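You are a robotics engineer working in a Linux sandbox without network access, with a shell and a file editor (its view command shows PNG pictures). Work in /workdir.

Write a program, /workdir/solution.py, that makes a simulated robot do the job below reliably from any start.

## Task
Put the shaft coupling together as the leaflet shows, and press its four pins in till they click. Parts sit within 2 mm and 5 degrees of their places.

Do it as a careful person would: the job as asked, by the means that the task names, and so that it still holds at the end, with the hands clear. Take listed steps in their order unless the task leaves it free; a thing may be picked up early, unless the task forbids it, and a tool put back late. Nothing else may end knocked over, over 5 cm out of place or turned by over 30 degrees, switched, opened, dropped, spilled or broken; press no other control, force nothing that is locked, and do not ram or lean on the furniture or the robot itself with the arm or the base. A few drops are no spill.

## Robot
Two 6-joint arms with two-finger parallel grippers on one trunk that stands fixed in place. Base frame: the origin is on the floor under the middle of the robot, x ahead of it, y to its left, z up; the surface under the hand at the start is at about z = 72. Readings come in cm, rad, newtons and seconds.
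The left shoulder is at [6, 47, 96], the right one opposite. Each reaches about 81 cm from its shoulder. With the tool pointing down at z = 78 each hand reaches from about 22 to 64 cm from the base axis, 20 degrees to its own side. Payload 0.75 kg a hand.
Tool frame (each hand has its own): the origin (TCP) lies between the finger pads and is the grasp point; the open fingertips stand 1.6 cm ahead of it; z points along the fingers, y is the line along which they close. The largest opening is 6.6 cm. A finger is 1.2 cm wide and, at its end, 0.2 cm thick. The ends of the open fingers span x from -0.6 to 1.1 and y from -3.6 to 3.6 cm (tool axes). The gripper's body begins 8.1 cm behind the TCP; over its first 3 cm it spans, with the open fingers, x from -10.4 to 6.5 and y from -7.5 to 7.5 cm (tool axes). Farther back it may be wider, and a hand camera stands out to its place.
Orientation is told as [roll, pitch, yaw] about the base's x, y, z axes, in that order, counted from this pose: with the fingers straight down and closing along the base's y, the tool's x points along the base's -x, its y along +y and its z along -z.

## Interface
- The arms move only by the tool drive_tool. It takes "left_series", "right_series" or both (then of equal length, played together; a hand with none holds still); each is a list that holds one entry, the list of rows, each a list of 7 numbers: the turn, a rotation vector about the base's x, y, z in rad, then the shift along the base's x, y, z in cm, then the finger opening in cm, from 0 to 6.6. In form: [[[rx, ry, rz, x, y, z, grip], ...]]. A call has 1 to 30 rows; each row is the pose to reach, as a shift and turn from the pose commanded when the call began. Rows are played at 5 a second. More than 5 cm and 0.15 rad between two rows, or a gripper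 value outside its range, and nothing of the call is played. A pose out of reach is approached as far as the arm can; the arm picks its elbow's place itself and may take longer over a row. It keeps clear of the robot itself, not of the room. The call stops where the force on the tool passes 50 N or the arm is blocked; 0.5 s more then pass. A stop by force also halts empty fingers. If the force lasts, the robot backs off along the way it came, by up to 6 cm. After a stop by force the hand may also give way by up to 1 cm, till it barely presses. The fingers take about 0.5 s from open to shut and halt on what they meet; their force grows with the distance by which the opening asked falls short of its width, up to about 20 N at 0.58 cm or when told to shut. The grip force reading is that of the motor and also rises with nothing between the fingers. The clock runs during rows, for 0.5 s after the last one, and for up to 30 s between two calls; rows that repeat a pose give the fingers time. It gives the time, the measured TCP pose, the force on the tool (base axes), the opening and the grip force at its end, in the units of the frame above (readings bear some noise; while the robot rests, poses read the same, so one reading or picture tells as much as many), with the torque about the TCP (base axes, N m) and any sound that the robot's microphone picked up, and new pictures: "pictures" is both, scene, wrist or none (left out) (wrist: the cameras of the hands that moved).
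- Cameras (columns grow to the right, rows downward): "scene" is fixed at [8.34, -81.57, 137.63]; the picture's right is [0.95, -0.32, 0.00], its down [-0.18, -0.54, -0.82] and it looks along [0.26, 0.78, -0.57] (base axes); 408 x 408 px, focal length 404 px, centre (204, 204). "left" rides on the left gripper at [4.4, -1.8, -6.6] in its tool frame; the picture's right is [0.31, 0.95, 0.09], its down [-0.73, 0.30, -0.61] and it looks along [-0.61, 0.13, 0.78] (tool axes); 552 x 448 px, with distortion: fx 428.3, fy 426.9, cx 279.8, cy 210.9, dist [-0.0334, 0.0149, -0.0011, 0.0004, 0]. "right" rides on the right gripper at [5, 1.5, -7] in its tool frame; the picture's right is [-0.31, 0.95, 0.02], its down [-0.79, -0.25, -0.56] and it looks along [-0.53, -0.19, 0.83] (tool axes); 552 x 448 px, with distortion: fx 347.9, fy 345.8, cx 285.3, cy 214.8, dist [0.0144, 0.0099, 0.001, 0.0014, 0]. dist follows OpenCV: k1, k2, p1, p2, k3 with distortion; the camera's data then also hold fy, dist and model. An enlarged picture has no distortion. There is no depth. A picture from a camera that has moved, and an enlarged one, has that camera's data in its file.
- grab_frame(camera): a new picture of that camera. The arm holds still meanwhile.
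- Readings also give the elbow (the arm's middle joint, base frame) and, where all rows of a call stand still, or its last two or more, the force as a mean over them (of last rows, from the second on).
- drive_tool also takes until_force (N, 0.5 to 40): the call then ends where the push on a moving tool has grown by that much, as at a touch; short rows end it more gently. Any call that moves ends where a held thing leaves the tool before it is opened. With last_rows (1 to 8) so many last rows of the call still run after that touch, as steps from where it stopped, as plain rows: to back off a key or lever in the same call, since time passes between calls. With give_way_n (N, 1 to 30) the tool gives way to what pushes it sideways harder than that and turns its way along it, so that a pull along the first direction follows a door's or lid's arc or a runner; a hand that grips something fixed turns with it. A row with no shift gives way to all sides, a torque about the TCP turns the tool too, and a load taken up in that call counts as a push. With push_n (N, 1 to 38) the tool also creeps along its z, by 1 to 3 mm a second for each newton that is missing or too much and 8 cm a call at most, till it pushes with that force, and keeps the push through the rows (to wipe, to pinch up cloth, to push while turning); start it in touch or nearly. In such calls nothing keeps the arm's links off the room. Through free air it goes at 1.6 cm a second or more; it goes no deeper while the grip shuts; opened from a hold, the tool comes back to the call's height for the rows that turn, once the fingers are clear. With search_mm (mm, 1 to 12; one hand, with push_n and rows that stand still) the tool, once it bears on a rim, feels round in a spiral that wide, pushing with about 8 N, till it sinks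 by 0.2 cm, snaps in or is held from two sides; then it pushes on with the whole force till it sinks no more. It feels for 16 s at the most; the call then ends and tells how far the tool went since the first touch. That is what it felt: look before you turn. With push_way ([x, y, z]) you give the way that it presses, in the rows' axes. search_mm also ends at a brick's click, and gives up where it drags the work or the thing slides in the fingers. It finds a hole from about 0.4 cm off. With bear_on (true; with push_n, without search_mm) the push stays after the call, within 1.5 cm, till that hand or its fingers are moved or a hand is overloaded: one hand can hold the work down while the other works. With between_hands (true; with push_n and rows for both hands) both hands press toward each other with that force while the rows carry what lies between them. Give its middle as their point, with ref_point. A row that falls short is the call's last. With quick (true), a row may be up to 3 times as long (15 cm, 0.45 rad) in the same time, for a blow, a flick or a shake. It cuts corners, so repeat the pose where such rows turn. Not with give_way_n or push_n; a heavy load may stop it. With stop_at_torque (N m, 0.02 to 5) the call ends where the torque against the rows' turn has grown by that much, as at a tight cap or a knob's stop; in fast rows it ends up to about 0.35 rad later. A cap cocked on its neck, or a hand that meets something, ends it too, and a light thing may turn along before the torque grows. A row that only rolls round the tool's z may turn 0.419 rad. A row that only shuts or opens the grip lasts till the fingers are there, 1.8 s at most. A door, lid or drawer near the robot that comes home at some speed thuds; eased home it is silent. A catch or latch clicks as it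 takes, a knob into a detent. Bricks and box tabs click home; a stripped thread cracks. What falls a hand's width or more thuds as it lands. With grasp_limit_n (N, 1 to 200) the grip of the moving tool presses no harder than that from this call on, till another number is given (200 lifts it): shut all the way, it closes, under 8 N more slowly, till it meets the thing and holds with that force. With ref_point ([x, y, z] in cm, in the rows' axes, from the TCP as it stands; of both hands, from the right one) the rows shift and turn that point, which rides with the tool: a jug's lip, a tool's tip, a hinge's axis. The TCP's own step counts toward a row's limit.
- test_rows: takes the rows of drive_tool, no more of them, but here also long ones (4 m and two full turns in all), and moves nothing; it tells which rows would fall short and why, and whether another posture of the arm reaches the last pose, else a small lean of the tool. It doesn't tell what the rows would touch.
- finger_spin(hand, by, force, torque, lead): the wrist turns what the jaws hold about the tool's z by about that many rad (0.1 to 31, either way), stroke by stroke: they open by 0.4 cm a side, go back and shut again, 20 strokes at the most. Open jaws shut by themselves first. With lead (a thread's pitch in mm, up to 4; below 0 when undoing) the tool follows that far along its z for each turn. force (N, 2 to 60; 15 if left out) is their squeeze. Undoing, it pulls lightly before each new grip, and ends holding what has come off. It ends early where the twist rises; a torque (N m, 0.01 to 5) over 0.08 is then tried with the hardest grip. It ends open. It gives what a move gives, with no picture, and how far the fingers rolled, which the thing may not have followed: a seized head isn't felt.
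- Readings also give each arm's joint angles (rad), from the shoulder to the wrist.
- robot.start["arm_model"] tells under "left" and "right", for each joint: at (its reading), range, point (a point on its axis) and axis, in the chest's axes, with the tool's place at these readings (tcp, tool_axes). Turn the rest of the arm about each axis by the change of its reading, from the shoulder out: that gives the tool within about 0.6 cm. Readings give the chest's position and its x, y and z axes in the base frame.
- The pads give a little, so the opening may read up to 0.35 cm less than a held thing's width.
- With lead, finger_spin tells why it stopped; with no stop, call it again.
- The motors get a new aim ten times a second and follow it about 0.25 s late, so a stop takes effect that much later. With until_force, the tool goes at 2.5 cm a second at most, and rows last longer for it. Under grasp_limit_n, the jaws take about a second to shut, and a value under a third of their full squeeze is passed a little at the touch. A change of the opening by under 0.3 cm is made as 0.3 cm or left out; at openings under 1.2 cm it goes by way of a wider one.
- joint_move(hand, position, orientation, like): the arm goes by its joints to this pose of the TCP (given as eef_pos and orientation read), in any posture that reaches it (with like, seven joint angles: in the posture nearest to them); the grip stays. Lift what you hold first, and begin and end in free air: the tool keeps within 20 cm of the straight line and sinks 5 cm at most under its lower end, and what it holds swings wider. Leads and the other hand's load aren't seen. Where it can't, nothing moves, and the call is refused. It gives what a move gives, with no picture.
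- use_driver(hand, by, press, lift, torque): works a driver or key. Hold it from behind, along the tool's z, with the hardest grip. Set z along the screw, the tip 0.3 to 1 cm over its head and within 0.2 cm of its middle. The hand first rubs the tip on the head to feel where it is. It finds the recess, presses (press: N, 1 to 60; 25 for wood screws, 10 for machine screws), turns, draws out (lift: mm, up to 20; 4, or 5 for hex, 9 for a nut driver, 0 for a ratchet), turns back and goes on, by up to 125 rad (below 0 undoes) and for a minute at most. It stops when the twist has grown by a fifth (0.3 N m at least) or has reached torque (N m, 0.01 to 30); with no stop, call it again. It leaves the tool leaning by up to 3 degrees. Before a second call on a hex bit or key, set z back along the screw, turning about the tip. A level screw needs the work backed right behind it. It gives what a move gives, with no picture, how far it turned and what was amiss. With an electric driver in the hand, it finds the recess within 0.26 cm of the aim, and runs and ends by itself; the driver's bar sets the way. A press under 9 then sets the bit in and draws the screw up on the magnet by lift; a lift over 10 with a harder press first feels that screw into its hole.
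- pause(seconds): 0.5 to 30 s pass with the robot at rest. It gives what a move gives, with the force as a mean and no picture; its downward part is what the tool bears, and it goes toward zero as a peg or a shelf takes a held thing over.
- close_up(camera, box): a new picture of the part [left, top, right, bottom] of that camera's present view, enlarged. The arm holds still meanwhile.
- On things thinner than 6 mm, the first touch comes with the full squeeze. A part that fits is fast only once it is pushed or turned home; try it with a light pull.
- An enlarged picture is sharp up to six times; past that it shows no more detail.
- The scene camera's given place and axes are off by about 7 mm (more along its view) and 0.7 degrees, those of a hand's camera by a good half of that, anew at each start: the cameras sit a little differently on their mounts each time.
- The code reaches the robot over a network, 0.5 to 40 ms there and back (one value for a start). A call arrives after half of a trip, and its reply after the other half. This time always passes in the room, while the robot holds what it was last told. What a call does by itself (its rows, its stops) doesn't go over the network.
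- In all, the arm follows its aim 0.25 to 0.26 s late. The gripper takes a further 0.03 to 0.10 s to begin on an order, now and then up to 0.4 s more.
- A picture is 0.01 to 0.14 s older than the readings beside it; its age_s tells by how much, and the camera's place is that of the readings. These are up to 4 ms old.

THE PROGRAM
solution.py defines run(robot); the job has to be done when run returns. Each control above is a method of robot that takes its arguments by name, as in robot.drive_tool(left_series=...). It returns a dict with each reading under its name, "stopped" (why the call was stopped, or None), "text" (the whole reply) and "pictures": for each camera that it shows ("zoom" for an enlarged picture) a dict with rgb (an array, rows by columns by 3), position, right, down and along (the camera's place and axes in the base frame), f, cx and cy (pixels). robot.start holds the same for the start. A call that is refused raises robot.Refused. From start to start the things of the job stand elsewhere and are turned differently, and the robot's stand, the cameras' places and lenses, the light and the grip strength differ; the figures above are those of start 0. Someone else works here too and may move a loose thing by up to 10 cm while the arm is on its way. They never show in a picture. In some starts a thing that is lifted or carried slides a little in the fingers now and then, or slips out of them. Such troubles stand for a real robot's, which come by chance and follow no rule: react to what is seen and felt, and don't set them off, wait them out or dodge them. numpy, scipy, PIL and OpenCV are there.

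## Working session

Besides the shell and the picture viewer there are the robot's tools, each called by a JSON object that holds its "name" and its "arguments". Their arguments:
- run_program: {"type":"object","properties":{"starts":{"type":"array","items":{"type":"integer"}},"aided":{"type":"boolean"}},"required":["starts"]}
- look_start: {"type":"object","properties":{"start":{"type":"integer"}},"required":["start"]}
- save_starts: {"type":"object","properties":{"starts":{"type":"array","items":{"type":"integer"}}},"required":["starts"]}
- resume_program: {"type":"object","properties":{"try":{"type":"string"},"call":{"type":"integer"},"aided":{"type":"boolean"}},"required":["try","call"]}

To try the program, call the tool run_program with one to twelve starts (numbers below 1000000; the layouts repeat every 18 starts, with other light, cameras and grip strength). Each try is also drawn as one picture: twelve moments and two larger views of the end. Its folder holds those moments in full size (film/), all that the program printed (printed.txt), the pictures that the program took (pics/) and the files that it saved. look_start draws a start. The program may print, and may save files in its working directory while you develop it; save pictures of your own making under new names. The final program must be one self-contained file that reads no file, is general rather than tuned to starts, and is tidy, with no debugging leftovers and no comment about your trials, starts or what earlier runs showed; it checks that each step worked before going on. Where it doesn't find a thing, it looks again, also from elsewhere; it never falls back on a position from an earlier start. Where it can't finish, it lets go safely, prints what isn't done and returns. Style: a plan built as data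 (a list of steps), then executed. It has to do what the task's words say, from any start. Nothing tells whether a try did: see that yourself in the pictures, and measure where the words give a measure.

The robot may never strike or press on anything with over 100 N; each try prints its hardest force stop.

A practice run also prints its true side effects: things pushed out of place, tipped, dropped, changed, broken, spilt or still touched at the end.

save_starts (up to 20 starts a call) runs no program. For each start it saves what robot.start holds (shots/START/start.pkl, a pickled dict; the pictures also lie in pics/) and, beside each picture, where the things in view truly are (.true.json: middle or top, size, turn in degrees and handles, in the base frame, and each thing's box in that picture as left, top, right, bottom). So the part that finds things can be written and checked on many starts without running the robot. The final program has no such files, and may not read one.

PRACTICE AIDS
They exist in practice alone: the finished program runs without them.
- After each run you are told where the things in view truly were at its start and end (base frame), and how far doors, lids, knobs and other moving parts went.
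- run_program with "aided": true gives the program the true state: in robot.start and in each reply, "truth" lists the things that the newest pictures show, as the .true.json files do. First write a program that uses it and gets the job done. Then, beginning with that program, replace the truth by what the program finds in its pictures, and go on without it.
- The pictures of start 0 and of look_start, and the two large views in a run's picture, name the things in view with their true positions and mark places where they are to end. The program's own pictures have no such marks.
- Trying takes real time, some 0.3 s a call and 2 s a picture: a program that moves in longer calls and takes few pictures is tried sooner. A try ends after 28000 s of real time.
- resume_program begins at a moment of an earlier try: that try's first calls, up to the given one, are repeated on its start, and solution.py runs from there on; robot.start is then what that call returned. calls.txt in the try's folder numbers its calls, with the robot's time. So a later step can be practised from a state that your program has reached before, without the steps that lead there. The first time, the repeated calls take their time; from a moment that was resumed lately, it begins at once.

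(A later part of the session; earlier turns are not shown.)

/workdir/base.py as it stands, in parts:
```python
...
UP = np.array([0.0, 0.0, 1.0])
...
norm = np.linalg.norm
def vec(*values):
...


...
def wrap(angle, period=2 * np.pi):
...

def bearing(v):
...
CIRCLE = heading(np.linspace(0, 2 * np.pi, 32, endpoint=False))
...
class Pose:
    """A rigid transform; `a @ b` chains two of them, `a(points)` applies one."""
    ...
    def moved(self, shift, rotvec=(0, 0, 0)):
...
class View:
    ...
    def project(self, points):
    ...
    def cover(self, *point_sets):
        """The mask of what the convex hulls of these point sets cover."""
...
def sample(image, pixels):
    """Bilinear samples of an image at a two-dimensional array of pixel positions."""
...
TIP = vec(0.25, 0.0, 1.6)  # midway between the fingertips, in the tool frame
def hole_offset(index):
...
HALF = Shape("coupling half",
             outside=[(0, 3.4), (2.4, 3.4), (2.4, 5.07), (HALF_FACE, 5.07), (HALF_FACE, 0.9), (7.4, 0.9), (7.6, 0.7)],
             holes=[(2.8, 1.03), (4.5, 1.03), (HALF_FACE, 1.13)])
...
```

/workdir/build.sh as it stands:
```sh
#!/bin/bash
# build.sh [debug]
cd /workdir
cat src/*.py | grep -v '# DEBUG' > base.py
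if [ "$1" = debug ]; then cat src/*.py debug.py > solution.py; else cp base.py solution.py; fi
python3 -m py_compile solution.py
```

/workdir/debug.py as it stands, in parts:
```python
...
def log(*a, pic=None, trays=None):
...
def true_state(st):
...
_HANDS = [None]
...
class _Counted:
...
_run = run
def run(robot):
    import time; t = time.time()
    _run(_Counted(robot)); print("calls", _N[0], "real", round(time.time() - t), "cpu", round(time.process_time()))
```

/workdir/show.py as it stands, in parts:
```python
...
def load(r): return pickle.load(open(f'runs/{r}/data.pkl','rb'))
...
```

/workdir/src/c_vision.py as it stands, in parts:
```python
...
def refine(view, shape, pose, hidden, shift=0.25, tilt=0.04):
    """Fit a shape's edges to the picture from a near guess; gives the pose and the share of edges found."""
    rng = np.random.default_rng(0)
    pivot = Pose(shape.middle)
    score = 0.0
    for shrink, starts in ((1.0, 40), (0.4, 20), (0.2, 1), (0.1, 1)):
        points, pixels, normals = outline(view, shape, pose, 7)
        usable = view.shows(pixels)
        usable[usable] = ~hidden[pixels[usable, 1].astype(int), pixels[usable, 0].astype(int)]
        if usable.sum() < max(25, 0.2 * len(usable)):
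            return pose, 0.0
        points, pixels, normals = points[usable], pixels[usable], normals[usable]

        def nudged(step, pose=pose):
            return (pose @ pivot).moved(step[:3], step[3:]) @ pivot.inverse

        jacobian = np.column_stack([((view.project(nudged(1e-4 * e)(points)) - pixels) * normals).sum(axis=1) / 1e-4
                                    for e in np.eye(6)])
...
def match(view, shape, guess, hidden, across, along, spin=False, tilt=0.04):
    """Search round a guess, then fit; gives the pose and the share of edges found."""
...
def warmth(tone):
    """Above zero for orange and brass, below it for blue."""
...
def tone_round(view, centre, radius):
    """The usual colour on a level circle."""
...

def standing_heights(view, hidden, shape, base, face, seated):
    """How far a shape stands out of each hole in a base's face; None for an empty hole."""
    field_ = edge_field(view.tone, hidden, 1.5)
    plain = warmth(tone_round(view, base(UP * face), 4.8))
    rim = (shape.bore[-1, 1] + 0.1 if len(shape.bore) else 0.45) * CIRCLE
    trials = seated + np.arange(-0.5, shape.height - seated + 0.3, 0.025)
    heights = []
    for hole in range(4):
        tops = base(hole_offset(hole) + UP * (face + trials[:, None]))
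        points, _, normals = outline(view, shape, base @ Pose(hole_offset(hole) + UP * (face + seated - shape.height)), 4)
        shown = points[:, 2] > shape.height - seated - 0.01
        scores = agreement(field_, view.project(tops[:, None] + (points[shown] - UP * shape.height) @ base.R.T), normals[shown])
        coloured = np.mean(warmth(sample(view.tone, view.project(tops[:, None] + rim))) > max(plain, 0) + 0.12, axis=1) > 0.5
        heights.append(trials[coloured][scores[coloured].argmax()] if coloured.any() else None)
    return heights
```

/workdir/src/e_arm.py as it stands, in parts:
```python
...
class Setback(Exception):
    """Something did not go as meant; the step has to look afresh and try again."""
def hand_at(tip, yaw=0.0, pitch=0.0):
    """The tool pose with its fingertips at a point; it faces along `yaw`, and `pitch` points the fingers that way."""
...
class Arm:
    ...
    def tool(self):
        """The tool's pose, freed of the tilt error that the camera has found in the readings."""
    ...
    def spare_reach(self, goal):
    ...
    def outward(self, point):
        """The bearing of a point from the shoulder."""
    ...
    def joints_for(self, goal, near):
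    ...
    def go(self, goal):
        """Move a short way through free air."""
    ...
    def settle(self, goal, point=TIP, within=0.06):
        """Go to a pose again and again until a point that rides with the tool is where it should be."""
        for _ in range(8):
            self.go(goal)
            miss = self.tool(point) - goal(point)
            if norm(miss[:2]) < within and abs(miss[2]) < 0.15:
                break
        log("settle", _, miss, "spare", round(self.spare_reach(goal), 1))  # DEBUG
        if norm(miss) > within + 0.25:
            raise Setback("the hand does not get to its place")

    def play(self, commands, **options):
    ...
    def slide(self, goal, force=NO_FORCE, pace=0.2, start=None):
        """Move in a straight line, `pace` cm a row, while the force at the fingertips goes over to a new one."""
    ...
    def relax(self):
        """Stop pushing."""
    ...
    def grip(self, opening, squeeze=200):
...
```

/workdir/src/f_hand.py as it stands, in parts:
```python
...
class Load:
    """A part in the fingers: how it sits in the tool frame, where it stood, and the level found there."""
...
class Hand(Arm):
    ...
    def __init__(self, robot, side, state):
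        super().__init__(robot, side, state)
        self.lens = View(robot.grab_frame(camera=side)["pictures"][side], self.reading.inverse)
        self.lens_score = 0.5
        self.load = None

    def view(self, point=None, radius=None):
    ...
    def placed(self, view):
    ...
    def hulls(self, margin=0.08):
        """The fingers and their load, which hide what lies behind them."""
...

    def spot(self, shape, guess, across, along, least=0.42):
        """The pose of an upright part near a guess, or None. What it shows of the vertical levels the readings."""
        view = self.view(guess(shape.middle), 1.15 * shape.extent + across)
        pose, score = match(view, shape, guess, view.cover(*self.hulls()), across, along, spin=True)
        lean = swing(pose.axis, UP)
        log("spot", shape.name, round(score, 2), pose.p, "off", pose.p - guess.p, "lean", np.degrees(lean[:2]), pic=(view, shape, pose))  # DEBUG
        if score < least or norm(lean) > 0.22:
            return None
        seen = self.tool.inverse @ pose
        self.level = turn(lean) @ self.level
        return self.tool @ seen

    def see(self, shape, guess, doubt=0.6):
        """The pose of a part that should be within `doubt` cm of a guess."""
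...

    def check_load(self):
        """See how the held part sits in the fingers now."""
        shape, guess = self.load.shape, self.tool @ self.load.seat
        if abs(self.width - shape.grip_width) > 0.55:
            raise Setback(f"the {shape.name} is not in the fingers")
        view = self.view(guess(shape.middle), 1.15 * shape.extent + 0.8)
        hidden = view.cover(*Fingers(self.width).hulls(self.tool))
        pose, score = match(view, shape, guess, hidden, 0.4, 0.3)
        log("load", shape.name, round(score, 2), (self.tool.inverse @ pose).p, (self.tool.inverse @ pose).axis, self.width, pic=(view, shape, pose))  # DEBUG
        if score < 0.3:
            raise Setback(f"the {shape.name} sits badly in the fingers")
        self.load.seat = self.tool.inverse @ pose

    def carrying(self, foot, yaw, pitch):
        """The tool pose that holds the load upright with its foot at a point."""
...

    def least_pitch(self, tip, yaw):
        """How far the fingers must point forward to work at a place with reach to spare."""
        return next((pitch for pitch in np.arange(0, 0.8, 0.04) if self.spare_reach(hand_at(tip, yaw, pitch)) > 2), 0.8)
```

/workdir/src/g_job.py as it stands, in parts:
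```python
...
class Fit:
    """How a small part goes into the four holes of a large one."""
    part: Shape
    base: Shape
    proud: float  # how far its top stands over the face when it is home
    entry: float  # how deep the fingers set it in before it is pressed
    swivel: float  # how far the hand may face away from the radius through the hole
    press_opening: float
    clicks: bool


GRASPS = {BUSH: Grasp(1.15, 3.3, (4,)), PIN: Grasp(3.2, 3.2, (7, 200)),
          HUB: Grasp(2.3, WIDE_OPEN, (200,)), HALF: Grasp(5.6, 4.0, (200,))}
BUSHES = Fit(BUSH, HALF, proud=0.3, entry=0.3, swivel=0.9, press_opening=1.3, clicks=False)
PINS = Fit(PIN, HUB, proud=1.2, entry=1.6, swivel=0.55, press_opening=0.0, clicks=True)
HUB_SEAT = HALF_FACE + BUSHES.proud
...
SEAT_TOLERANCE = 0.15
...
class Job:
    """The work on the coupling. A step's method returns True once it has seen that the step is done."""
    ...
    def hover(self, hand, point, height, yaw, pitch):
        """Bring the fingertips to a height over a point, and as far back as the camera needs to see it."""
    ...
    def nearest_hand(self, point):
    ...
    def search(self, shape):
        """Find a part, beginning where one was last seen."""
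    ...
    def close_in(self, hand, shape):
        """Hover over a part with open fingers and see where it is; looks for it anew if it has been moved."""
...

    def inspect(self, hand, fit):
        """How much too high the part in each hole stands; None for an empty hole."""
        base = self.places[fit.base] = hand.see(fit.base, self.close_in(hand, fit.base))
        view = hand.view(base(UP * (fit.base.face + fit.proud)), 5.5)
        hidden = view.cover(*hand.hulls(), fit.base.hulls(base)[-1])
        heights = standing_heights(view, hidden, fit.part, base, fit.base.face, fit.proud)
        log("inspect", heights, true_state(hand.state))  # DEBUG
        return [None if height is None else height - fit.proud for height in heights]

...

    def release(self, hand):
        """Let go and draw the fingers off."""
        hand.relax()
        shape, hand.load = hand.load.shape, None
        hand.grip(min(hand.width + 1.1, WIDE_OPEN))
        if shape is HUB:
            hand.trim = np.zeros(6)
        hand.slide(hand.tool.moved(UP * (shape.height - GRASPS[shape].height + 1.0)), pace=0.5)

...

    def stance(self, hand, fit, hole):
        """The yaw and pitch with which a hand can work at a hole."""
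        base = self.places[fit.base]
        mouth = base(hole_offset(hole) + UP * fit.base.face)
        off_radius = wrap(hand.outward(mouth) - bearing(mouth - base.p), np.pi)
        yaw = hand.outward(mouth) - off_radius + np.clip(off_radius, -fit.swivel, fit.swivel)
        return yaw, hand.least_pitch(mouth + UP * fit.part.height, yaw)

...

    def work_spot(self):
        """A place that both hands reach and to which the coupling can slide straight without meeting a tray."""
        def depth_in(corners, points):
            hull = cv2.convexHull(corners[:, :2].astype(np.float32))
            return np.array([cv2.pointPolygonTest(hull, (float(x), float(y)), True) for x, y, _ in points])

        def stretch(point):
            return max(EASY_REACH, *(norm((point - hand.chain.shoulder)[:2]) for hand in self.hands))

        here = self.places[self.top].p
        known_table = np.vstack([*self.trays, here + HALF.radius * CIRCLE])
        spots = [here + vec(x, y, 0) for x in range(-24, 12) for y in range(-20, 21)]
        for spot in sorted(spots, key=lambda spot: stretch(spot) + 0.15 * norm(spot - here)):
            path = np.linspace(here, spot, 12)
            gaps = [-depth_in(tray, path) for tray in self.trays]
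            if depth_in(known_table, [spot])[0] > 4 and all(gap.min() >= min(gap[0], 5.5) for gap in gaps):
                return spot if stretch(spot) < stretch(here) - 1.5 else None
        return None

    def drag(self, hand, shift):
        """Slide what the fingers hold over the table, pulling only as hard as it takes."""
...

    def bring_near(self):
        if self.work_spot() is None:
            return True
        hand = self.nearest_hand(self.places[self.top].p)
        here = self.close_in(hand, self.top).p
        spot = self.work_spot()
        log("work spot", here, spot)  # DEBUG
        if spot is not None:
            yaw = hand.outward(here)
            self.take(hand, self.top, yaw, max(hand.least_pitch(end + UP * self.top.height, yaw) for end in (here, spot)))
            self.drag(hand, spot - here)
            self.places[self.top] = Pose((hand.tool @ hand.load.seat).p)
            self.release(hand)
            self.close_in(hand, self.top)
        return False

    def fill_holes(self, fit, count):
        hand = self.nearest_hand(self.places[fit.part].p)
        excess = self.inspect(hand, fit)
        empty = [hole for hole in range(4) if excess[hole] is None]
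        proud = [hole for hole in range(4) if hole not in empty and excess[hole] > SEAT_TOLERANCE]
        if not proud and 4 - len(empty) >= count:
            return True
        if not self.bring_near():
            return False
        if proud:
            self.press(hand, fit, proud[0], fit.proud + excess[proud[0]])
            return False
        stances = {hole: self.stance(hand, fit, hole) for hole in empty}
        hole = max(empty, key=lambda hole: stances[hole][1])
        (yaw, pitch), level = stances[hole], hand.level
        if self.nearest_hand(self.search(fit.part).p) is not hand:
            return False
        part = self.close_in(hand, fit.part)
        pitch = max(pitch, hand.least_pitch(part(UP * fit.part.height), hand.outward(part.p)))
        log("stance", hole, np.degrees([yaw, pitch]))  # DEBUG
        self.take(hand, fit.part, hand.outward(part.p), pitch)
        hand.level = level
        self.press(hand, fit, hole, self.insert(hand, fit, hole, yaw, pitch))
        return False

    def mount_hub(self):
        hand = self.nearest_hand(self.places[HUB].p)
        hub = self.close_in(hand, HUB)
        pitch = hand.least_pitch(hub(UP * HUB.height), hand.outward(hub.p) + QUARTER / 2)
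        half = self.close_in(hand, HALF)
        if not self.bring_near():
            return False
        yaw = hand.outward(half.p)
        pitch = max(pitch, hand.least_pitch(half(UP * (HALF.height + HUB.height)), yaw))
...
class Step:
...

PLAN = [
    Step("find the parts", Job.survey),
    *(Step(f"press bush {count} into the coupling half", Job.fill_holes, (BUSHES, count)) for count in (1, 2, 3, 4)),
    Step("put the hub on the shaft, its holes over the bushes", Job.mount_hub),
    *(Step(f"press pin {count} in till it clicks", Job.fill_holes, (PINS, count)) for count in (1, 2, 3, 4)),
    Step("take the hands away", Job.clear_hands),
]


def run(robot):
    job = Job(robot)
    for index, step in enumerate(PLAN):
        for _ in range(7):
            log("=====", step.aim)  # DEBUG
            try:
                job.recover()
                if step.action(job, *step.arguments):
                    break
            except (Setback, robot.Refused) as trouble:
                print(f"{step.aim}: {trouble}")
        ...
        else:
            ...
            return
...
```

View /workdir/v/a.png

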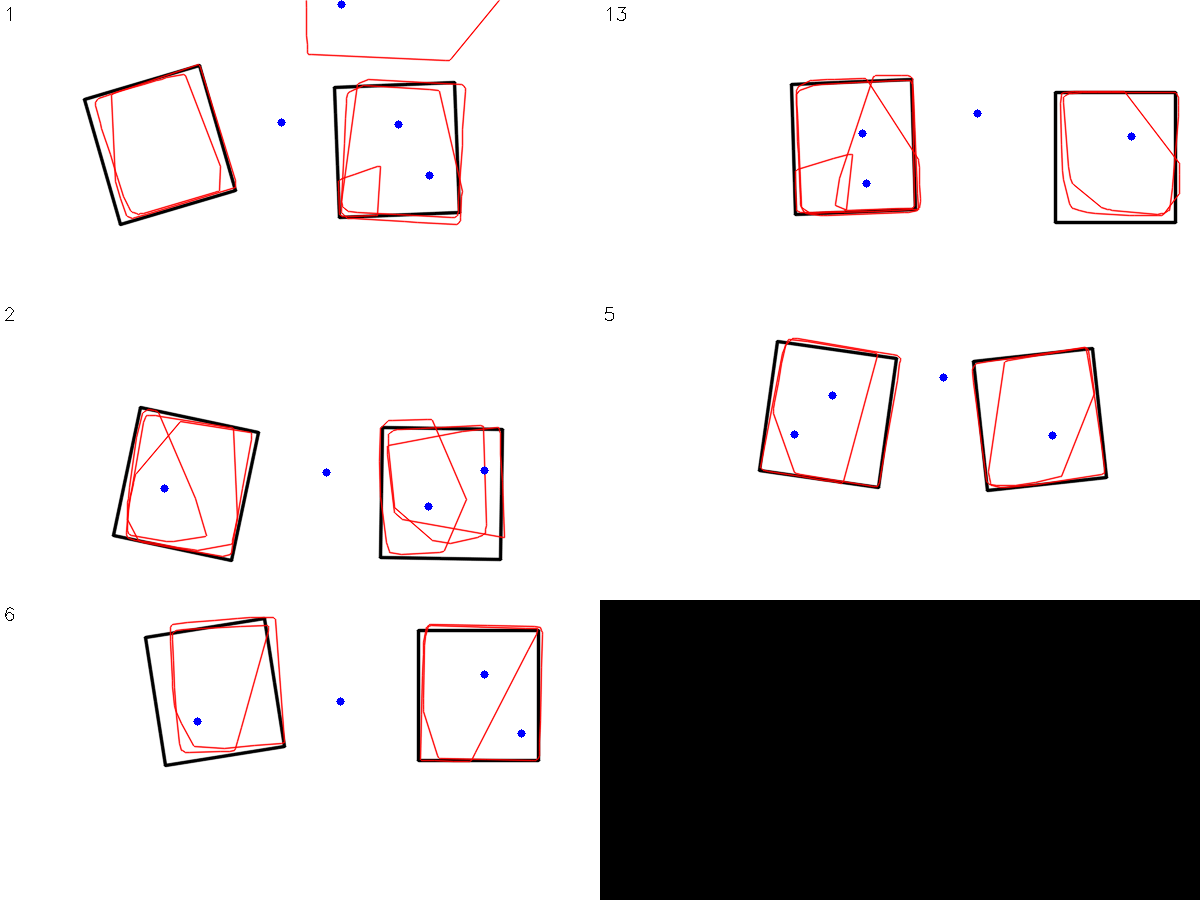

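```bash
cd /workdir && python3 - <<'E'
s=open('src/c_vision.py').read()
s=s[:s.index('def standing_heights')]+'''def filled_holes(view, base, face, ring, heights):
    """The holes of a base over which a ring, at one of the heights, has the warm colour of a bush or a pin."""
    plain = max(warmth(tone_round(view, base(UP * face), 4.8)), 0)

    def warm_share(hole):
        rings = base(hole_offset(hole) + ring * CIRCLE + UP * (face + heights[:, None, None]))
        return np.mean(warmth(sample(view.tone, view.project(rings))) > plain + 0.12, axis=1).max()

    log("warm", [warm_share(hole) for hole in range(4)])  # DEBUG
    return [hole for hole in range(4) if warm_share(hole) > 0.5]
'''
s=s.replace("max(25, 0.2 * len(usable))","max(25, 0.1 * len(usable))")
open('src/c_vision.py','w').write(s)

s=open('src/e_arm.py').read()
s=s.replace('''        for _ in range(8):
            self.go(goal)
            miss = self.tool(point) - goal(point)
            if norm(miss[:2]) < within and abs(miss[2]) < 0.15:
                break
        log("settle", _, miss, "spare", round(self.spare_reach(goal), 1))  # DEBUG
        if norm(miss) > within + 0.25:
            raise Setback("the hand does not get to its place")
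''','''        for attempt in range(10):
            self.go(goal)
            miss = self.tool(point) - goal(point)
            if attempt > 2: log("settle", attempt, miss, "spare", round(self.spare_reach(goal), 1), 1000 * (self.joints - self.joints_for(goal, self.joints)))  # DEBUG
            if norm(miss * (1, 1, 0.4)) < within + 0.015 * attempt:
                return
        raise Setback("the hand does not get to its place")
''')
open('src/e_arm.py','w').write(s)

s=open('src/f_hand.py').read()
s=s.replace('''    def spot(self, shape, guess, across, along, least=0.42):
        """The pose of an upright part near a guess, or None. What it shows of the vertical levels the readings."""
        view = self.view(guess(shape.middle), 1.15 * shape.extent + across)
        pose, score = match(view, shape, guess, view.cover(*self.hulls()), across, along, spin=True)
''','''    def spot(self, shape, guess, across, along, least=0.42):
        """The pose of an upright part near a guess, or None. What it shows of the vertical levels the readings."""
        view = self.last_view = self.view(guess(shape.middle), 1.15 * shape.extent + across)
        hidden = view.cover(*self.hulls())
        if across > 0.5:
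            pose, score = match(view, shape, guess, hidden, across, along, spin=True)
        else:
            pose, score = refine(view, shape, guess, hidden, across / 2, 0.012)
''')
s=s.replace("        self.load = None\n","        self.last_view = self.load = None\n")
s=s.replace('''    def least_pitch(self, tip, yaw):''','''    def least_pitch(self, tip, yaw, spare=1.5):''').replace('''        return next((pitch for pitch in np.arange(0, 0.8, 0.04) if self.spare_reach(hand_at(tip, yaw, pitch)) > 2), 0.8)''','''        pitches = np.arange(0, 0.8, 0.02)
        return next((pitch for pitch in pitches if self.spare_reach(hand_at(tip, yaw, pitch)) > spare), pitches[-1])''')
open('src/f_hand.py','w').write(s)

s=open('src/g_job.py').read()
a=s.index('    def inspect('); b=s.index('    def release(')
s=s[:a]+'''    def empty_holes(self, hand, fit):
        base = self.close_in(hand, fit.base)
        filled = filled_holes(hand.placed(hand.last_view), base, fit.base.face, fit.part.radius - 0.25,
                              fit.proud + np.arange(0, 1.7, 0.1))
        log("filled", filled, true_state(hand.state))  # DEBUG
        return [hole for hole in range(4) if hole not in filled]

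    # ---- handling things

    def take(self, hand, shape, yaw, pitch):
        """Close the fingers on a part that has just been seen from close by."""
        grasp, pose = GRASPS[shape], self.places[shape]
        hand.slide(hand_at(pose(UP * (shape.height + 2.5)), yaw, pitch), pace=2.0)
        hand.go(hand_at(pose(UP * (shape.height + 0.8)), yaw, pitch))
        pose = hand.see(shape, pose, 1.0)
        hand.grip(grasp.opening)
        hand.go(hand_at(pose(UP * (shape.height + 0.4)), yaw, pitch))
        hand.settle(hand_at(pose(UP * grasp.height), yaw, pitch), within=0.1)
        hand.load = Load(shape, hand.tool.inverse @ pose, pose, hand.level)
        for squeeze in grasp.squeezes:
            hand.grip(0, squeeze)
        log("took", shape.name, hand.width, hand.load.seat.p, hand.load.seat.axis)  # DEBUG
        hand.check_width()

'''+s[b:]
a=s.index('    def stance('); b=s.index('    def work_spot(')
s=s[:a]+'''    def mouth(self, fit, hole, height=0.0):
        """The point at a height over a hole."""
        return self.places[fit.base](hole_offset(hole) + UP * (fit.base.face + height))

    def stance(self, hand, fit, hole, spare=1.5):
        """The yaw and pitch with which a hand can work at a hole."""
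        point = self.mouth(fit, hole, fit.part.height)
        off_radius = wrap(hand.outward(point) - bearing(point - self.places[fit.base].p), np.pi)
        yaw = hand.outward(point) - off_radius + np.clip(off_radius, -fit.swivel, fit.swivel)
        return yaw, hand.least_pitch(point, yaw, spare)

    def approach(self, hand, fit, hole, yaw, pitch, overhang=0.0):
        """Go to where the whole base is in view on the way to a hole, and see it afresh."""
        height = fit.base.height - fit.base.face + overhang + 1.5
        self.hover(hand, (self.mouth(fit, hole) + self.places[fit.base](UP * fit.base.face)) / 2, height, yaw, pitch)
        before = self.mouth(fit, hole) - self.places[fit.base].p
        self.places[fit.base] = hand.see(fit.base, self.places[fit.base], 1.5)
        return min(range(4), key=lambda k: norm(self.mouth(fit, k) - self.places[fit.base].p - before))

    def insert(self, hand, fit, hole, yaw, pitch):
        """Set the held part into a hole, as deep as it goes lightly."""
        def over(height):
            return hand.carrying(self.mouth(fit, hole, height), yaw, pitch)

        hole = self.approach(hand, fit, hole, yaw, pitch, GRASPS[fit.part].height)
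        hand.go(over(4.0))
        for _ in range(3):
            hand.slide(over(1.0), pace=1.0)
            hand.go(over(0.9))
            hand.check_load()
            self.places[fit.base] = hand.see(fit.base, self.places[fit.base], 0.5)
            hand.settle(over(0.2), hand.load.seat.p)
            hand.slide(over(-fit.entry), -2 * UP, 0.12, start=over(0.2))
            depth = self.mouth(fit, hole)[2] - hand.tool(hand.load.seat.p)[2]
            log("inserted", depth, true_state(hand.state))  # DEBUG
            if depth > 0.4 * fit.entry:
                self.release(hand)
                return
        raise Setback(f"the {fit.part.name} does not enter its hole")

    def press(self, hand, fit, hole):
        """Press the part in a hole with the fingertips, ever harder; tells whether it has gone home."""
        def at(z):
            return hand_at(self.mouth(fit, hole, z + 0.55 * np.sin(pitch)), yaw, pitch)

        yaw, pitch = self.stance(hand, fit, hole, spare=0.8)
        height = fit.part.height - fit.entry
        hand.grip(4.5)
        hole = self.approach(hand, fit, hole, yaw, pitch)
        hand.go(at(4.0))
        hand.go(at(height + 0.9))
        self.places[fit.base] = hand.see(fit.base, self.places[fit.base], 0.5)
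        hand.grip(fit.press_opening)
        hand.settle(at(height + 0.45))
        hand.slide(at(height - 0.1), start=at(height + 0.45))
        force, clicks = 3.0, hand.clicks
        while force < 33 and hand.clicks == clicks:
            before = (hand.tool(TIP) - at(0)(TIP))[2]
            hand.slide(at(before - 0.25), -force * UP)
            *drift, height = hand.tool(TIP) - at(0)(TIP)
            log("press", force, vec(*drift, height), true_state(hand.state))  # DEBUG
            if height < fit.proud - fit.overshoot or norm(drift) > 0.6:
                break
            if before - height < 0.15:
                force += 4.0 if force < 15 else 2.5
        hand.relax()
        hand.slide(hand.tool.moved(UP * 3), pace=1.0)
        log("pressed", hole, np.degrees(pitch), force, vec(*drift, height), hand.clicks - clicks, true_state(hand.state))  # DEBUG
        return hand.clicks > clicks or height < fit.proud + SEAT_TOLERANCE

'''+s[b:]
s=s.replace("    clicks: bool\n","    overshoot: float  # how far past its seat it is pressed unless it clicks\n").replace("clicks=False","overshoot=0.2").replace("clicks=True","overshoot=0.5")
s=s.replace("def work_spot(self):","def work_spot(self, gain):").replace("stretch(here) - 1.5","stretch(here) - gain").replace("[0] > 4 and","[0] > 1.5 and").replace("min(gap[0], 5.5)","min(gap[0], 5.0)")
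a=s.index('    def bring_near('); b=s.index('    def mount_hub(')
s=s[:a]+'''    def bring_near(self, gain=1.5):
        """Slide the coupling half to where both hands reach it, if that brings it `gain` cm nearer."""
        if self.top is not HALF or self.work_spot(gain) is None:
            return True
        hand = self.nearest_hand(self.places[HALF].p)
        here = self.close_in(hand, HALF).p
        spot = self.work_spot(0.0)
        log("work spot", here, spot)  # DEBUG
        if spot is None:
            return True
        yaw = hand.outward(here)
        self.take(hand, HALF, yaw, max(hand.least_pitch(end + UP * HALF.height, yaw) for end in (here, spot)))
        self.drag(hand, spot - here)
        self.places[HALF] = Pose((hand.tool @ hand.load.seat).p)
        self.release(hand)
        return norm(self.places[HALF].p - spot) < 2

    def set_in(self, fit, count):
        """Fetch a part and set it into a hole, unless `count` holes are filled already."""
        hand = self.nearest_hand(self.places[fit.part].p)
        empty = self.empty_holes(hand, fit)
        if 4 - len(empty) >= count:
            return True
        if self.top is HALF and self.work_spot(3.5) is not None:
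            self.bring_near()
            empty = self.empty_holes(hand, fit)
        stances = {hole: self.stance(hand, fit, hole) for hole in empty}
        hole = max(empty, key=lambda hole: norm(self.mouth(fit, hole) - hand.chain.shoulder))
        (yaw, pitch), level = stances[hole], hand.level
        if self.nearest_hand(self.search(fit.part).p) is not hand:
            return False
        part = self.close_in(hand, fit.part)
        pitch = max(pitch, hand.least_pitch(part(UP * fit.part.height), hand.outward(part.p)))
        log("stance", hole, np.degrees([yaw, pitch]))  # DEBUG
        self.take(hand, fit.part, hand.outward(part.p), pitch)
        hand.level = level
        self.insert(hand, fit, hole, yaw, pitch)
        return 5 - len(empty) >= count

    def press_home(self, fit):
        hand = self.nearest_hand(self.places[fit.base].p)
        if self.empty_holes(hand, fit):
            self.set_in(fit, 4)
            return False
        return all([self.press(hand, fit, hole) for hole in range(4)])

'''+s[s.index('    def mount_hub('):]
s=s.replace('''        if not self.bring_near():
            return False
        yaw = hand.outward(half.p)''','''        if self.work_spot(3.5) is not None:
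            self.bring_near()
            half = self.close_in(hand, HALF)
        yaw = hand.outward(half.p)''')
a=s.index('PLAN = ['); b=s.index('def run(')
s=s[:a]+'''PLAN = [
    Step("find the parts", Job.survey),
    Step("bring the coupling half within reach of both hands", Job.bring_near),
    *(Step(f"set bush {count} into the coupling half", Job.set_in, (BUSHES, count)) for count in (1, 2, 3, 4)),
    Step("press the bushes home", Job.press_home, (BUSHES,)),
    Step("put the hub on the shaft, its holes over the bushes", Job.mount_hub),
    *(Step(f"set pin {count} into the hub", Job.set_in, (PINS, count)) for count in (1, 2, 3, 4)),
    Step("press the pins in till they click", Job.press_home, (PINS,)),
    Step("take the hands away", Job.clear_hands),
]


'''+s[b:]
s=s.replace('''        before = self.mouth(fit, hole) - self.places[fit.base].p
''','').replace('''        return min(range(4), key=lambda k: norm(self.mouth(fit, k) - self.places[fit.base].p - before))
''','').replace("hole = self.approach(","self.approach(")
open('src/g_job.py','w').write(s)

s=open('debug.py').read()
s=s.replace('''    _run(_Counted(robot)); print(''','''    _run(_Counted(robot)); print(true_state(_HANDS[0].state)); print(''')
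open('debug.py','w').write(s)
E
./build.sh debug
```

```text
(no output)
```

{"name": "run_program", "arguments": {"starts": [0,3,5,6,13,15], "aided": true}}

```text
start 0: the program crashed; ended at 49 s after 63 calls; force stops 0; side effects: coupling bush3 is still touched; picture: runs/020_start0/film.png
truly, at the start (base frame, cm): coupling half middle [32.0, -2.9, 75.8], turned -50.0 degrees; coupling hub middle [37.3, -22.1, 74.4], turned -140.0 degrees; rubber bush middle [24.4, -18.1, 73.3], turned 38.0 degrees; rubber bush middle [27.0, -24.7, 73.3], turned -86.0 degrees; rubber bush middle [27.9, -28.9, 73.3], turned 54.0 degrees; rubber bush middle [28.6, -33.5, 73.3], turned 22.0 degrees; coupling pin middle [32.7, 30.0, 74.4], turned 12.0 degrees; coupling pin middle [34.9, 22.3, 74.4], turned -179.0 degrees; coupling pin middle [43.2, 30.0, 74.4], turned 86.0 degrees; coupling pin middle [45.9, 23.9, 74.4], turned 94.0 degrees; coupling pin tray middle [39.6, 26.4, 73.0], turned -80.0 degrees; flapped carton near flap middle [59.3, 5.7, 81.4], turned to 186.0 degrees (shut 0.0, open 186.0); coupling bush tray middle [32.2, -25.7, 72.7], turned -78.0 degrees; shaft coupling leaflet middle [61.1, -27.6, 85.3], turned -92.0 degrees; steel sleeve middle [65.0, 37.4, 79.0], turned 101.0 degrees; steel sleeve middle [67.3, 35.8, 79.5], turned 48.0 degrees
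truly, at the end (base frame, cm): coupling half middle [32.0, -2.9, 75.8], turned -50.0 degrees; coupling hub middle [37.3, -22.1, 74.4], turned -140.0 degrees; rubber bush middle [24.4, -18.1, 73.3], turned 38.0 degrees; rubber bush middle [27.0, -24.7, 73.3], turned -86.0 degrees; rubber bush middle [27.9, -28.9, 73.3], turned 54.0 degrees; rubber bush middle [28.7, -33.5, 73.3], turned 24.0 degrees; coupling pin middle [32.7, 30.0, 74.4], turned 12.0 degrees; coupling pin middle [34.9, 22.3, 74.4], turned -179.0 degrees; coupling pin middle [43.2, 30.0, 74.4], turned 86.0 degrees; coupling bush tray middle [32.2, -25.7, 72.7], turned -78.0 degrees; coupling pin tray middle [39.6, 26.4, 73.0], turned -80.0 degrees; shaft coupling leaflet middle [61.1, -27.6, 85.3], turned -92.0 degrees; steel sleeve middle [65.0, 37.4, 79.0], turned 101.0 degrees; steel sleeve middle [67.3, 35.8, 79.5], turned 48.0 degrees; steel sleeve middle [51.3, 68.0, 73.2], turned -65.0 degrees
truly, parts that move: flapped carton near flap turns from 0 (shut) to 186 (open) degrees: 186 at the start, 186 to 186 on the way, 186 at the end
Traceback (most recent call last):
  File "solution.py", line 1209, in run
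    _run(_Counted(robot)); print(true_state(_HANDS[0].state)); print("calls", _N[0], "real", round(time.time() - t), "cpu", round(time.process_time()))
    ~~~~^^^^^^^^^^^^^^^^^
  File "solution.py", line 1155, in run
    if step.action(job, *step.arguments):
       ~~~~~~~~~~~^^^^^^^^^^^^^^^^^^^^^^
  File "solution.py", line 1063, in set_in
    self.take(hand, fit.part, hand.outward(part.p), pitch)
    ~~~~~~~~~^^^^^^^^^^^^^^^^^^^^^^^^^^^^^^^^^^^^^^^^^^^^^
  File "solution.py", line 890, in take
    hand.check_width()
    ^^^^^^^^^^^^^^^^
AttributeError: 'Hand' object has no attribute 'check_width'

start 3: the program crashed; ended at 37 s after 52 calls; force stops 0; side effects: coupling low is still touched; picture: runs/020_start3/film.png
truly, at the start (base frame, cm): coupling half middle [31.8, -9.3, 75.9], turned 25.0 degrees; coupling hub middle [41.2, 9.4, 74.4], turned -23.0 degrees; rubber bush middle [33.7, 21.9, 73.3], turned 150.0 degrees; rubber bush middle [31.0, 18.0, 73.3], turned 114.0 degrees; rubber bush middle [30.0, 12.4, 73.3], turned 82.0 degrees; rubber bush middle [28.2, 4.9, 73.3], turned -136.0 degrees; coupling pin middle [31.0, -24.6, 74.4], turned -150.0 degrees; coupling pin middle [28.5, -36.3, 74.4], turned -71.0 degrees; coupling pin middle [38.5, -27.5, 74.4], turned -21.0 degrees; coupling pin middle [38.5, -32.8, 74.4], turned -30.0 degrees; coupling bush tray middle [36.2, 12.5, 72.7], turned -102.0 degrees; flapped carton near flap middle [59.2, -4.5, 83.9], turned to 165.4 degrees (shut 0.0, open 186.0); shaft coupling leaflet middle [57.9, -36.9, 85.3], turned -93.0 degrees; coupling pin tray middle [33.7, -30.0, 73.0], turned -93.0 degrees; steel sleeve middle [62.3, 28.4, 79.0], turned 103.0 degrees; steel sleeve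 middle [64.6, 26.9, 79.6], turned 50.0 degrees
truly, at the end (base frame, cm): coupling half middle [31.8, -9.3, 75.9], turned 25.0 degrees; coupling hub middle [41.2, 9.4, 74.4], turned -23.0 degrees; rubber bush middle [33.7, 21.9, 73.3], turned 150.0 degrees; rubber bush middle [31.0, 18.0, 73.3], turned 114.0 degrees; rubber bush middle [30.0, 12.4, 73.3], turned 82.0 degrees; rubber bush middle [28.2, 4.9, 73.3], turned -136.0 degrees; coupling pin middle [31.0, -24.6, 74.4], turned -150.0 degrees; coupling pin middle [28.5, -36.3, 74.4], turned -71.0 degrees; coupling pin middle [38.5, -27.5, 74.4], turned -21.0 degrees; coupling pin middle [38.5, -32.8, 74.4], turned -30.0 degrees; coupling pin tray middle [33.7, -30.0, 73.0], turned -93.0 degrees; coupling bush tray middle [36.2, 12.5, 72.7], turned -102.0 degrees; flapped carton near flap middle [59.2, -4.5, 83.9], turned to 165.4 degrees (shut 0.0, open 186.0); shaft coupling leaflet middle [57.9, -36.9, 85.3], turned -93.0 degrees; flapped carton right flap middle [72.5, -17.5, 84.0], turned to 156.8 degrees (shut 0.0, open 178.0); flapped carton middle [73.9, -6.3, 77.0], turned -97.0 degrees
truly, parts that move: flapped carton near flap turns from 0 (shut) to 186 (open) degrees: 165.4 at the start, 165.4 to 165.4 on the way, 165.4 at the end; flapped carton right flap turns from 0 (shut) to 178 (open) degrees: 156.8 at the start, 156.8 to 156.8 on the way, 156.8 at the end
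Traceback (most recent call last):
  File "solution.py", line 1209, in run
    _run(_Counted(robot)); print(true_state(_HANDS[0].state)); print("calls", _N[0], "real", round(time.time() - t), "cpu", round(time.process_time()))
    ~~~~^^^^^^^^^^^^^^^^^
  File "solution.py", line 1155, in run
    if step.action(job, *step.arguments):
       ~~~~~~~~~~~^^^^^^^^^^^^^^^^^^^^^^
  File "solution.py", line 1040, in bring_near
    self.take(hand, HALF, yaw, max(hand.least_pitch(end + UP * HALF.height, yaw) for end in (here, spot)))
    ~~~~~~~~~^^^^^^^^^^^^^^^^^^^^^^^^^^^^^^^^^^^^^^^^^^^^^^^^^^^^^^^^^^^^^^^^^^^^^^^^^^^^^^^^^^^^^^^^^^^^^
  File "solution.py", line 890, in take
    hand.check_width()
    ^^^^^^^^^^^^^^^^
AttributeError: 'Hand' object has no attribute 'check_width'

start 5: the program crashed; ended at 36 s after 40 calls; force stops 0; side effects: coupling low is still touched; picture: runs/020_start5/film.png
truly, at the start (base frame, cm): coupling half middle [54.7, -7.8, 75.7], turned 102.0 degrees; coupling hub middle [50.8, 14.1, 74.3], turned 50.0 degrees; rubber bush middle [43.3, 21.6, 73.2], turned -156.0 degrees; rubber bush middle [39.0, 17.0, 73.2], turned -159.0 degrees; rubber bush middle [39.8, 9.9, 73.2], turned 106.0 degrees; rubber bush middle [37.7, 7.0, 73.2], turned -106.0 degrees; coupling pin middle [39.3, -23.3, 74.3], turned 81.0 degrees; coupling pin middle [43.0, -31.1, 74.3], turned 59.0 degrees; coupling pin middle [50.2, -25.5, 74.3], turned 162.0 degrees; coupling pin middle [52.8, -30.2, 74.3], turned 108.0 degrees; coupling pin tray middle [46.1, -28.0, 72.9], turned -84.0 degrees; coupling bush tray middle [47.1, 14.4, 72.6], turned -98.0 degrees
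truly, at the end (base frame, cm): coupling half middle [54.7, -7.8, 75.7], turned 102.0 degrees; coupling hub middle [50.8, 14.1, 74.3], turned 50.0 degrees; rubber bush middle [43.3, 21.6, 73.2], turned -156.0 degrees; coupling pin middle [39.3, -23.3, 74.3], turned 81.0 degrees; coupling pin middle [43.0, -31.1, 74.3], turned 59.0 degrees; coupling pin middle [50.2, -25.5, 74.3], turned 162.0 degrees; coupling pin middle [52.8, -30.2, 74.3], turned 108.0 degrees; flapped carton near flap middle [71.8, 0.9, 82.8], turned to 173.5 degrees (shut 0.0, open 186.0); coupling pin tray middle [46.1, -28.0, 72.9], turned -84.0 degrees; coupling bush tray middle [47.1, 14.4, 72.6], turned -98.0 degrees; shaft coupling leaflet middle [73.3, -33.2, 85.2], turned -90.0 degrees; flapped carton middle [86.8, -0.1, 76.9], turned -94.0 degrees; crumpled plastic bag middle [87.2, -1.5, 84.1]; flapped carton left flap middle [87.4, 9.3, 85.1], turned to 118.5 degrees (shut 0.0, open 130.0); steel sleeve middle [84.6, 20.7, 78.5], turned 114.0 degrees; rusty steel sleeve middle [86.6, 23.3, 81.2], turned -91.0 degrees
truly, parts that move: flapped carton near flap turns from 0 (shut) to 186 (open) degrees: 173.5 at the start, 173.5 to 173.5 on the way, 173.5 at the end; flapped carton left flap turns from 0 (shut) to 130 (open) degrees: 118.5 at the start, 118.5 to 118.5 on the way, 118.5 at the end
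Traceback (most recent call last):
  File "solution.py", line 1209, in run
    _run(_Counted(robot)); print(true_state(_HANDS[0].state)); print("calls", _N[0], "real", round(time.time() - t), "cpu", round(time.process_time()))
    ~~~~^^^^^^^^^^^^^^^^^
  File "solution.py", line 1155, in run
    if step.action(job, *step.arguments):
       ~~~~~~~~~~~^^^^^^^^^^^^^^^^^^^^^^
  File "solution.py", line 1040, in bring_near
    self.take(hand, HALF, yaw, max(hand.least_pitch(end + UP * HALF.height, yaw) for end in (here, spot)))
    ~~~~~~~~~^^^^^^^^^^^^^^^^^^^^^^^^^^^^^^^^^^^^^^^^^^^^^^^^^^^^^^^^^^^^^^^^^^^^^^^^^^^^^^^^^^^^^^^^^^^^^
  File "solution.py", line 890, in take
    hand.check_width()
    ^^^^^^^^^^^^^^^^
AttributeError: 'Hand' object has no attribute 'check_width'

start 6: the program crashed; ended at 39 s after 45 calls; force stops 0; side effects: coupling low is still touched; picture: runs/020_start6/film.png
truly, at the start (base frame, cm): coupling half middle [49.9, -8.1, 76.2], turned -56.0 degrees; coupling hub middle [55.5, -36.9, 74.8], turned 38.0 degrees; rubber bush middle [43.0, -27.3, 73.7], turned 67.0 degrees; rubber bush middle [45.6, -34.0, 73.7], turned -48.0 degrees; rubber bush middle [43.8, -38.9, 73.7], turned -147.0 degrees; rubber bush middle [43.5, -44.1, 73.7], turned 38.0 degrees; coupling pin middle [45.1, 21.5, 74.8], turned -160.0 degrees; coupling pin middle [45.3, 11.9, 74.8], turned -138.0 degrees; coupling pin middle [54.8, 23.6, 74.8], turned 85.0 degrees; coupling pin middle [55.1, 13.9, 74.8], turned -144.0 degrees; coupling bush tray middle [50.9, -35.7, 73.1], turned -90.0 degrees; coupling pin tray middle [51.6, 17.0, 73.4], turned -81.0 degrees; flapped carton near flap middle [73.1, 1.1, 83.7], turned to 170.2 degrees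 (shut 0.0, open 186.0); shaft coupling leaflet middle [77.9, -32.6, 85.6], turned -84.0 degrees
truly, at the end (base frame, cm): coupling half middle [49.9, -8.1, 76.2], turned -56.0 degrees; coupling hub middle [55.5, -36.9, 74.8], turned 38.0 degrees; rubber bush middle [43.0, -27.3, 73.7], turned 67.0 degrees; rubber bush middle [45.6, -34.0, 73.7], turned -48.0 degrees; rubber bush middle [43.8, -38.9, 73.7], turned -147.0 degrees; rubber bush middle [43.5, -44.1, 73.7], turned 38.0 degrees; coupling pin middle [45.1, 21.5, 74.8], turned -160.0 degrees; flapped carton near flap middle [73.1, 1.1, 83.7], turned to 170.2 degrees (shut 0.0, open 186.0); coupling pin tray middle [51.6, 17.0, 73.4], turned -81.0 degrees; coupling bush tray middle [50.9, -35.7, 73.1], turned -90.0 degrees; shaft coupling leaflet middle [77.9, -32.6, 85.6], turned -84.0 degrees; flapped carton middle [88.0, 1.6, 77.4], turned -88.0 degrees; crumpled plastic bag middle [88.6, 0.3, 84.6]; flapped carton left flap middle [87.7, 11.4, 85.4], turned to 125.7 degrees (shut 0.0, open 130.0)
truly, parts that move: flapped carton near flap turns from 0 (shut) to 186 (open) degrees: 170.2 at the start, 170.2 to 170.2 on the way, 170.2 at the end; flapped carton left flap turns from 0 (shut) to 130 (open) degrees: 125.7 at the start, 125.7 to 125.7 on the way, 125.7 at the end
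Traceback (most recent call last):
  File "solution.py", line 1209, in run
    _run(_Counted(robot)); print(true_state(_HANDS[0].state)); print("calls", _N[0], "real", round(time.time() - t), "cpu", round(time.process_time()))
    ~~~~^^^^^^^^^^^^^^^^^
  File "solution.py", line 1155, in run
    if step.action(job, *step.arguments):
       ~~~~~~~~~~~^^^^^^^^^^^^^^^^^^^^^^
  File "solution.py", line 1040, in bring_near
    self.take(hand, HALF, yaw, max(hand.least_pitch(end + UP * HALF.height, yaw) for end in (here, spot)))
    ~~~~~~~~~^^^^^^^^^^^^^^^^^^^^^^^^^^^^^^^^^^^^^^^^^^^^^^^^^^^^^^^^^^^^^^^^^^^^^^^^^^^^^^^^^^^^^^^^^^^^^
  File "solution.py", line 890, in take
    hand.check_width()
    ^^^^^^^^^^^^^^^^
AttributeError: 'Hand' object has no attribute 'check_width'

start 13: the program crashed; ended at 36 s after 50 calls; force stops 0; side effects: coupling low is still touched; picture: runs/020_start13/film.png
truly, at the start (base frame, cm): coupling half middle [47.1, -15.3, 75.9], turned -12.0 degrees; coupling hub middle [43.6, 8.0, 74.5], turned -30.0 degrees; rubber bush middle [33.5, 18.4, 73.4], turned 39.0 degrees; rubber bush middle [34.5, 10.7, 73.4], turned 116.0 degrees; rubber bush middle [33.0, 6.6, 73.4], turned -31.0 degrees; rubber bush middle [34.2, 3.0, 73.4], turned 105.0 degrees; coupling pin middle [31.9, -37.5, 74.5], turned -77.0 degrees; coupling pin middle [32.9, -45.5, 74.5], turned -148.0 degrees; coupling pin middle [41.2, -36.5, 74.5], turned -72.0 degrees; coupling pin middle [42.5, -46.1, 74.5], turned 150.0 degrees; coupling bush tray middle [40.6, 9.3, 72.8], turned -88.0 degrees; coupling pin tray middle [38.6, -43.0, 73.1], turned -90.0 degrees; flapped carton near flap middle [64.3, -9.2, 81.4], turned to 186.0 degrees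 (shut 0.0, open 186.0); shaft coupling leaflet middle [65.8, -43.2, 85.3], turned -90.0 degrees; steel sleeve middle [64.2, 17.5, 78.7], turned 46.0 degrees; rusty steel sleeve middle [67.4, 16.6, 81.3], turned -159.0 degrees
truly, at the end (base frame, cm): coupling half middle [47.1, -15.3, 75.9], turned -12.0 degrees; coupling hub middle [43.6, 8.0, 74.5], turned -30.0 degrees; rubber bush middle [33.5, 18.4, 73.4], turned 39.0 degrees; rubber bush middle [34.5, 10.7, 73.4], turned 116.0 degrees; rubber bush middle [33.0, 6.6, 73.4], turned -31.0 degrees; rubber bush middle [34.2, 3.0, 73.4], turned 105.0 degrees; coupling pin middle [31.9, -37.5, 74.5], turned -77.0 degrees; coupling pin middle [32.9, -45.5, 74.5], turned -148.0 degrees; coupling pin middle [41.2, -36.5, 74.5], turned -72.0 degrees; coupling pin middle [42.5, -46.1, 74.5], turned 150.0 degrees; flapped carton near flap middle [64.3, -9.2, 81.4], turned to 186.0 degrees (shut 0.0, open 186.0); coupling bush tray middle [40.6, 9.3, 72.8], turned -88.0 degrees; coupling pin tray middle [38.6, -43.0, 73.1], turned -90.0 degrees; flapped carton middle [79.3, -10.2, 77.1], turned -94.0 degrees; shaft coupling leaflet middle [65.8, -43.2, 85.3], turned -90.0 degrees; crumpled plastic bag middle [79.7, -11.6, 84.3]
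truly, parts that move: flapped carton near flap turns from 0 (shut) to 186 (open) degrees: 186 at the start, 186 to 186 on the way, 186 at the end
Traceback (most recent call last):
  File "solution.py", line 1209, in run
    _run(_Counted(robot)); print(true_state(_HANDS[0].state)); print("calls", _N[0], "real", round(time.time() - t), "cpu", round(time.process_time()))
    ~~~~^^^^^^^^^^^^^^^^^
  File "solution.py", line 1155, in run
    if step.action(job, *step.arguments):
       ~~~~~~~~~~~^^^^^^^^^^^^^^^^^^^^^^
  File "solution.py", line 1040, in bring_near
    self.take(hand, HALF, yaw, max(hand.least_pitch(end + UP * HALF.height, yaw) for end in (here, spot)))
    ~~~~~~~~~^^^^^^^^^^^^^^^^^^^^^^^^^^^^^^^^^^^^^^^^^^^^^^^^^^^^^^^^^^^^^^^^^^^^^^^^^^^^^^^^^^^^^^^^^^^^^
  File "solution.py", line 890, in take
    hand.check_width()
    ^^^^^^^^^^^^^^^^
AttributeError: 'Hand' object has no attribute 'check_width'

start 15: the program crashed; ended at 41 s after 49 calls; force stops 0; side effects: coupling low is still touched; picture: runs/020_start15/film.png
truly, at the start (base frame, cm): coupling half middle [48.2, -1.7, 76.5], turned 177.0 degrees; coupling hub middle [44.9, -24.3, 75.1], turned 155.0 degrees; rubber bush middle [32.1, -18.7, 74.0], turned -179.0 degrees; rubber bush middle [30.8, -23.3, 74.0], turned 31.0 degrees; rubber bush middle [30.9, -26.9, 74.0], turned 122.0 degrees; rubber bush middle [32.1, -35.0, 74.0], turned -44.0 degrees; coupling pin middle [37.5, 28.5, 75.1], turned -155.0 degrees; coupling pin middle [35.9, 18.2, 75.1], turned 23.0 degrees; coupling pin middle [45.4, 28.4, 75.1], turned -53.0 degrees; coupling pin middle [43.7, 16.5, 75.1], turned -68.0 degrees; coupling pin tray middle [40.7, 22.4, 73.7], turned -94.0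 degrees; flapped carton near flap middle [66.3, 5.6, 82.7], turned to 181.3 degrees (shut 0.0, open 186.0); coupling bush tray middle [38.2, -24.8, 73.4], turned -81.0 degrees; steel sleeve middle [67.0, 32.6, 79.7], turned 105.0 degrees
truly, at the end (base frame, cm): coupling half middle [48.2, -1.7, 76.5], turned 177.0 degrees; coupling hub middle [44.9, -24.3, 75.1], turned 155.0 degrees; rubber bush middle [32.1, -18.7, 74.0], turned -179.0 degrees; rubber bush middle [30.8, -23.3, 74.0], turned 31.0 degrees; rubber bush middle [30.9, -26.9, 74.0], turned 122.0 degrees; rubber bush middle [32.1, -35.0, 74.0], turned -44.0 degrees; coupling pin middle [37.5, 28.5, 75.1], turned -155.0 degrees; coupling pin middle [45.4, 28.4, 75.1], turned -53.0 degrees; flapped carton near flap middle [66.3, 5.6, 82.7], turned to 181.3 degrees (shut 0.0, open 186.0); coupling pin tray middle [40.7, 22.4, 73.7], turned -94.0 degrees; coupling bush tray middle [38.2, -24.8, 73.4], turned -81.0 degrees; shaft coupling leaflet middle [64.8, -27.6, 86.0], turned -92.0 degrees; flapped carton middle [81.3, 3.7, 77.7], turned -97.0 degrees; steel sleeve middle [73.8, 20.6, 79.3], turned 105.0 degrees; crumpled plastic bag middle [81.6, 2.3, 84.9]; rusty steel sleeve middle [76.2, 22.9, 82.0], turned -100.0 degrees
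truly, parts that move: flapped carton near flap turns from 0 (shut) to 186 (open) degrees: 181.3 at the start, 181.3 to 181.3 on the way, 181.3 at the end
Traceback (most recent call last):
  File "solution.py", line 1209, in run
    _run(_Counted(robot)); print(true_state(_HANDS[0].state)); print("calls", _N[0], "real", round(time.time() - t), "cpu", round(time.process_time()))
    ~~~~^^^^^^^^^^^^^^^^^
  File "solution.py", line 1155, in run
    if step.action(job, *step.arguments):
       ~~~~~~~~~~~^^^^^^^^^^^^^^^^^^^^^^
  File "solution.py", line 1040, in bring_near
    self.take(hand, HALF, yaw, max(hand.least_pitch(end + UP * HALF.height, yaw) for end in (here, spot)))
    ~~~~~~~~~^^^^^^^^^^^^^^^^^^^^^^^^^^^^^^^^^^^^^^^^^^^^^^^^^^^^^^^^^^^^^^^^^^^^^^^^^^^^^^^^^^^^^^^^^^^^^
  File "solution.py", line 890, in take
    hand.check_width()
    ^^^^^^^^^^^^^^^^
AttributeError: 'Hand' object has no attribute 'check_width'
```

```bash
cd /workdir && python3 - <<'E'
s=open('src/f_hand.py').read()
s=s.replace('''    def check_load(self):
        """See how the held part sits in the fingers now."""
        shape, guess = self.load.shape, self.tool @ self.load.seat
        if abs(self.width - shape.grip_width) > 0.55:
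            raise Setback(f"the {shape.name} is not in the fingers")
''','''    def check_width(self):
        if abs(self.width - self.load.shape.grip_width) > 0.55:
            raise Setback(f"the {self.load.shape.name} is not in the fingers")

    def check_load(self):
        """See how the held part sits in the fingers now."""
        self.check_width()
        shape, guess = self.load.shape, self.tool @ self.load.seat
''')
open('src/f_hand.py','w').write(s)
E
cat > lint.py <<'E'
import ast,sys,builtins,symtable
src=open(sys.argv[1]).read(); t=ast.parse(src)
defined={n.name for n in ast.walk(t) if isinstance(n,(ast.FunctionDef,ast.ClassDef))}|{n.attr for n in ast.walk(t) if isinstance(n,ast.Attribute) and isinstance(n.ctx,ast.Store)}|{n.id for c in ast.walk(t) if isinstance(c,ast.ClassDef) for b in c.body if not isinstance(b,ast.FunctionDef) for n in ast.walk(b) if isinstance(n,ast.Name)}
for n in ast.walk(t):
    if isinstance(n,ast.Attribute) and isinstance(n.value,ast.Name) and n.value.id in('self','hand','job','Job','fit','shape','view','pose','grasp','load','step','other') and n.attr not in defined: print('ATTR',n.lineno,n.attr)
top=symtable.symtable(src,'s','exec'); glob={s.get_name() for s in top.get_symbols() if s.is_assigned() or s.is_imported()}
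def walk(tb):
    for s in tb.get_symbols():
        if s.is_global() and s.is_referenced() and s.get_name() not in glob and not hasattr(builtins,s.get_name()): print('NAME',tb.get_name(),s.get_name())
    for c in tb.get_children(): walk(c)
walk(top)
if len(sys.argv)>2:
    used={n.id for n in ast.walk(t) if isinstance(n,ast.Name) and isinstance(n.ctx,ast.Load)}|{n.attr for n in ast.walk(t) if isinstance(n,ast.Attribute) and isinstance(n.ctx,ast.Load)}
    print('unused',(defined|glob)-used-{'run','__init__','__call__','__matmul__'})
    print('long',[i+1 for i,l in enumerate(src.split('\n')) if len(l)>120])
E
echo 'python3 lint.py solution.py' >> build.sh; ./build.sh debug
```

```text
(no output)
```

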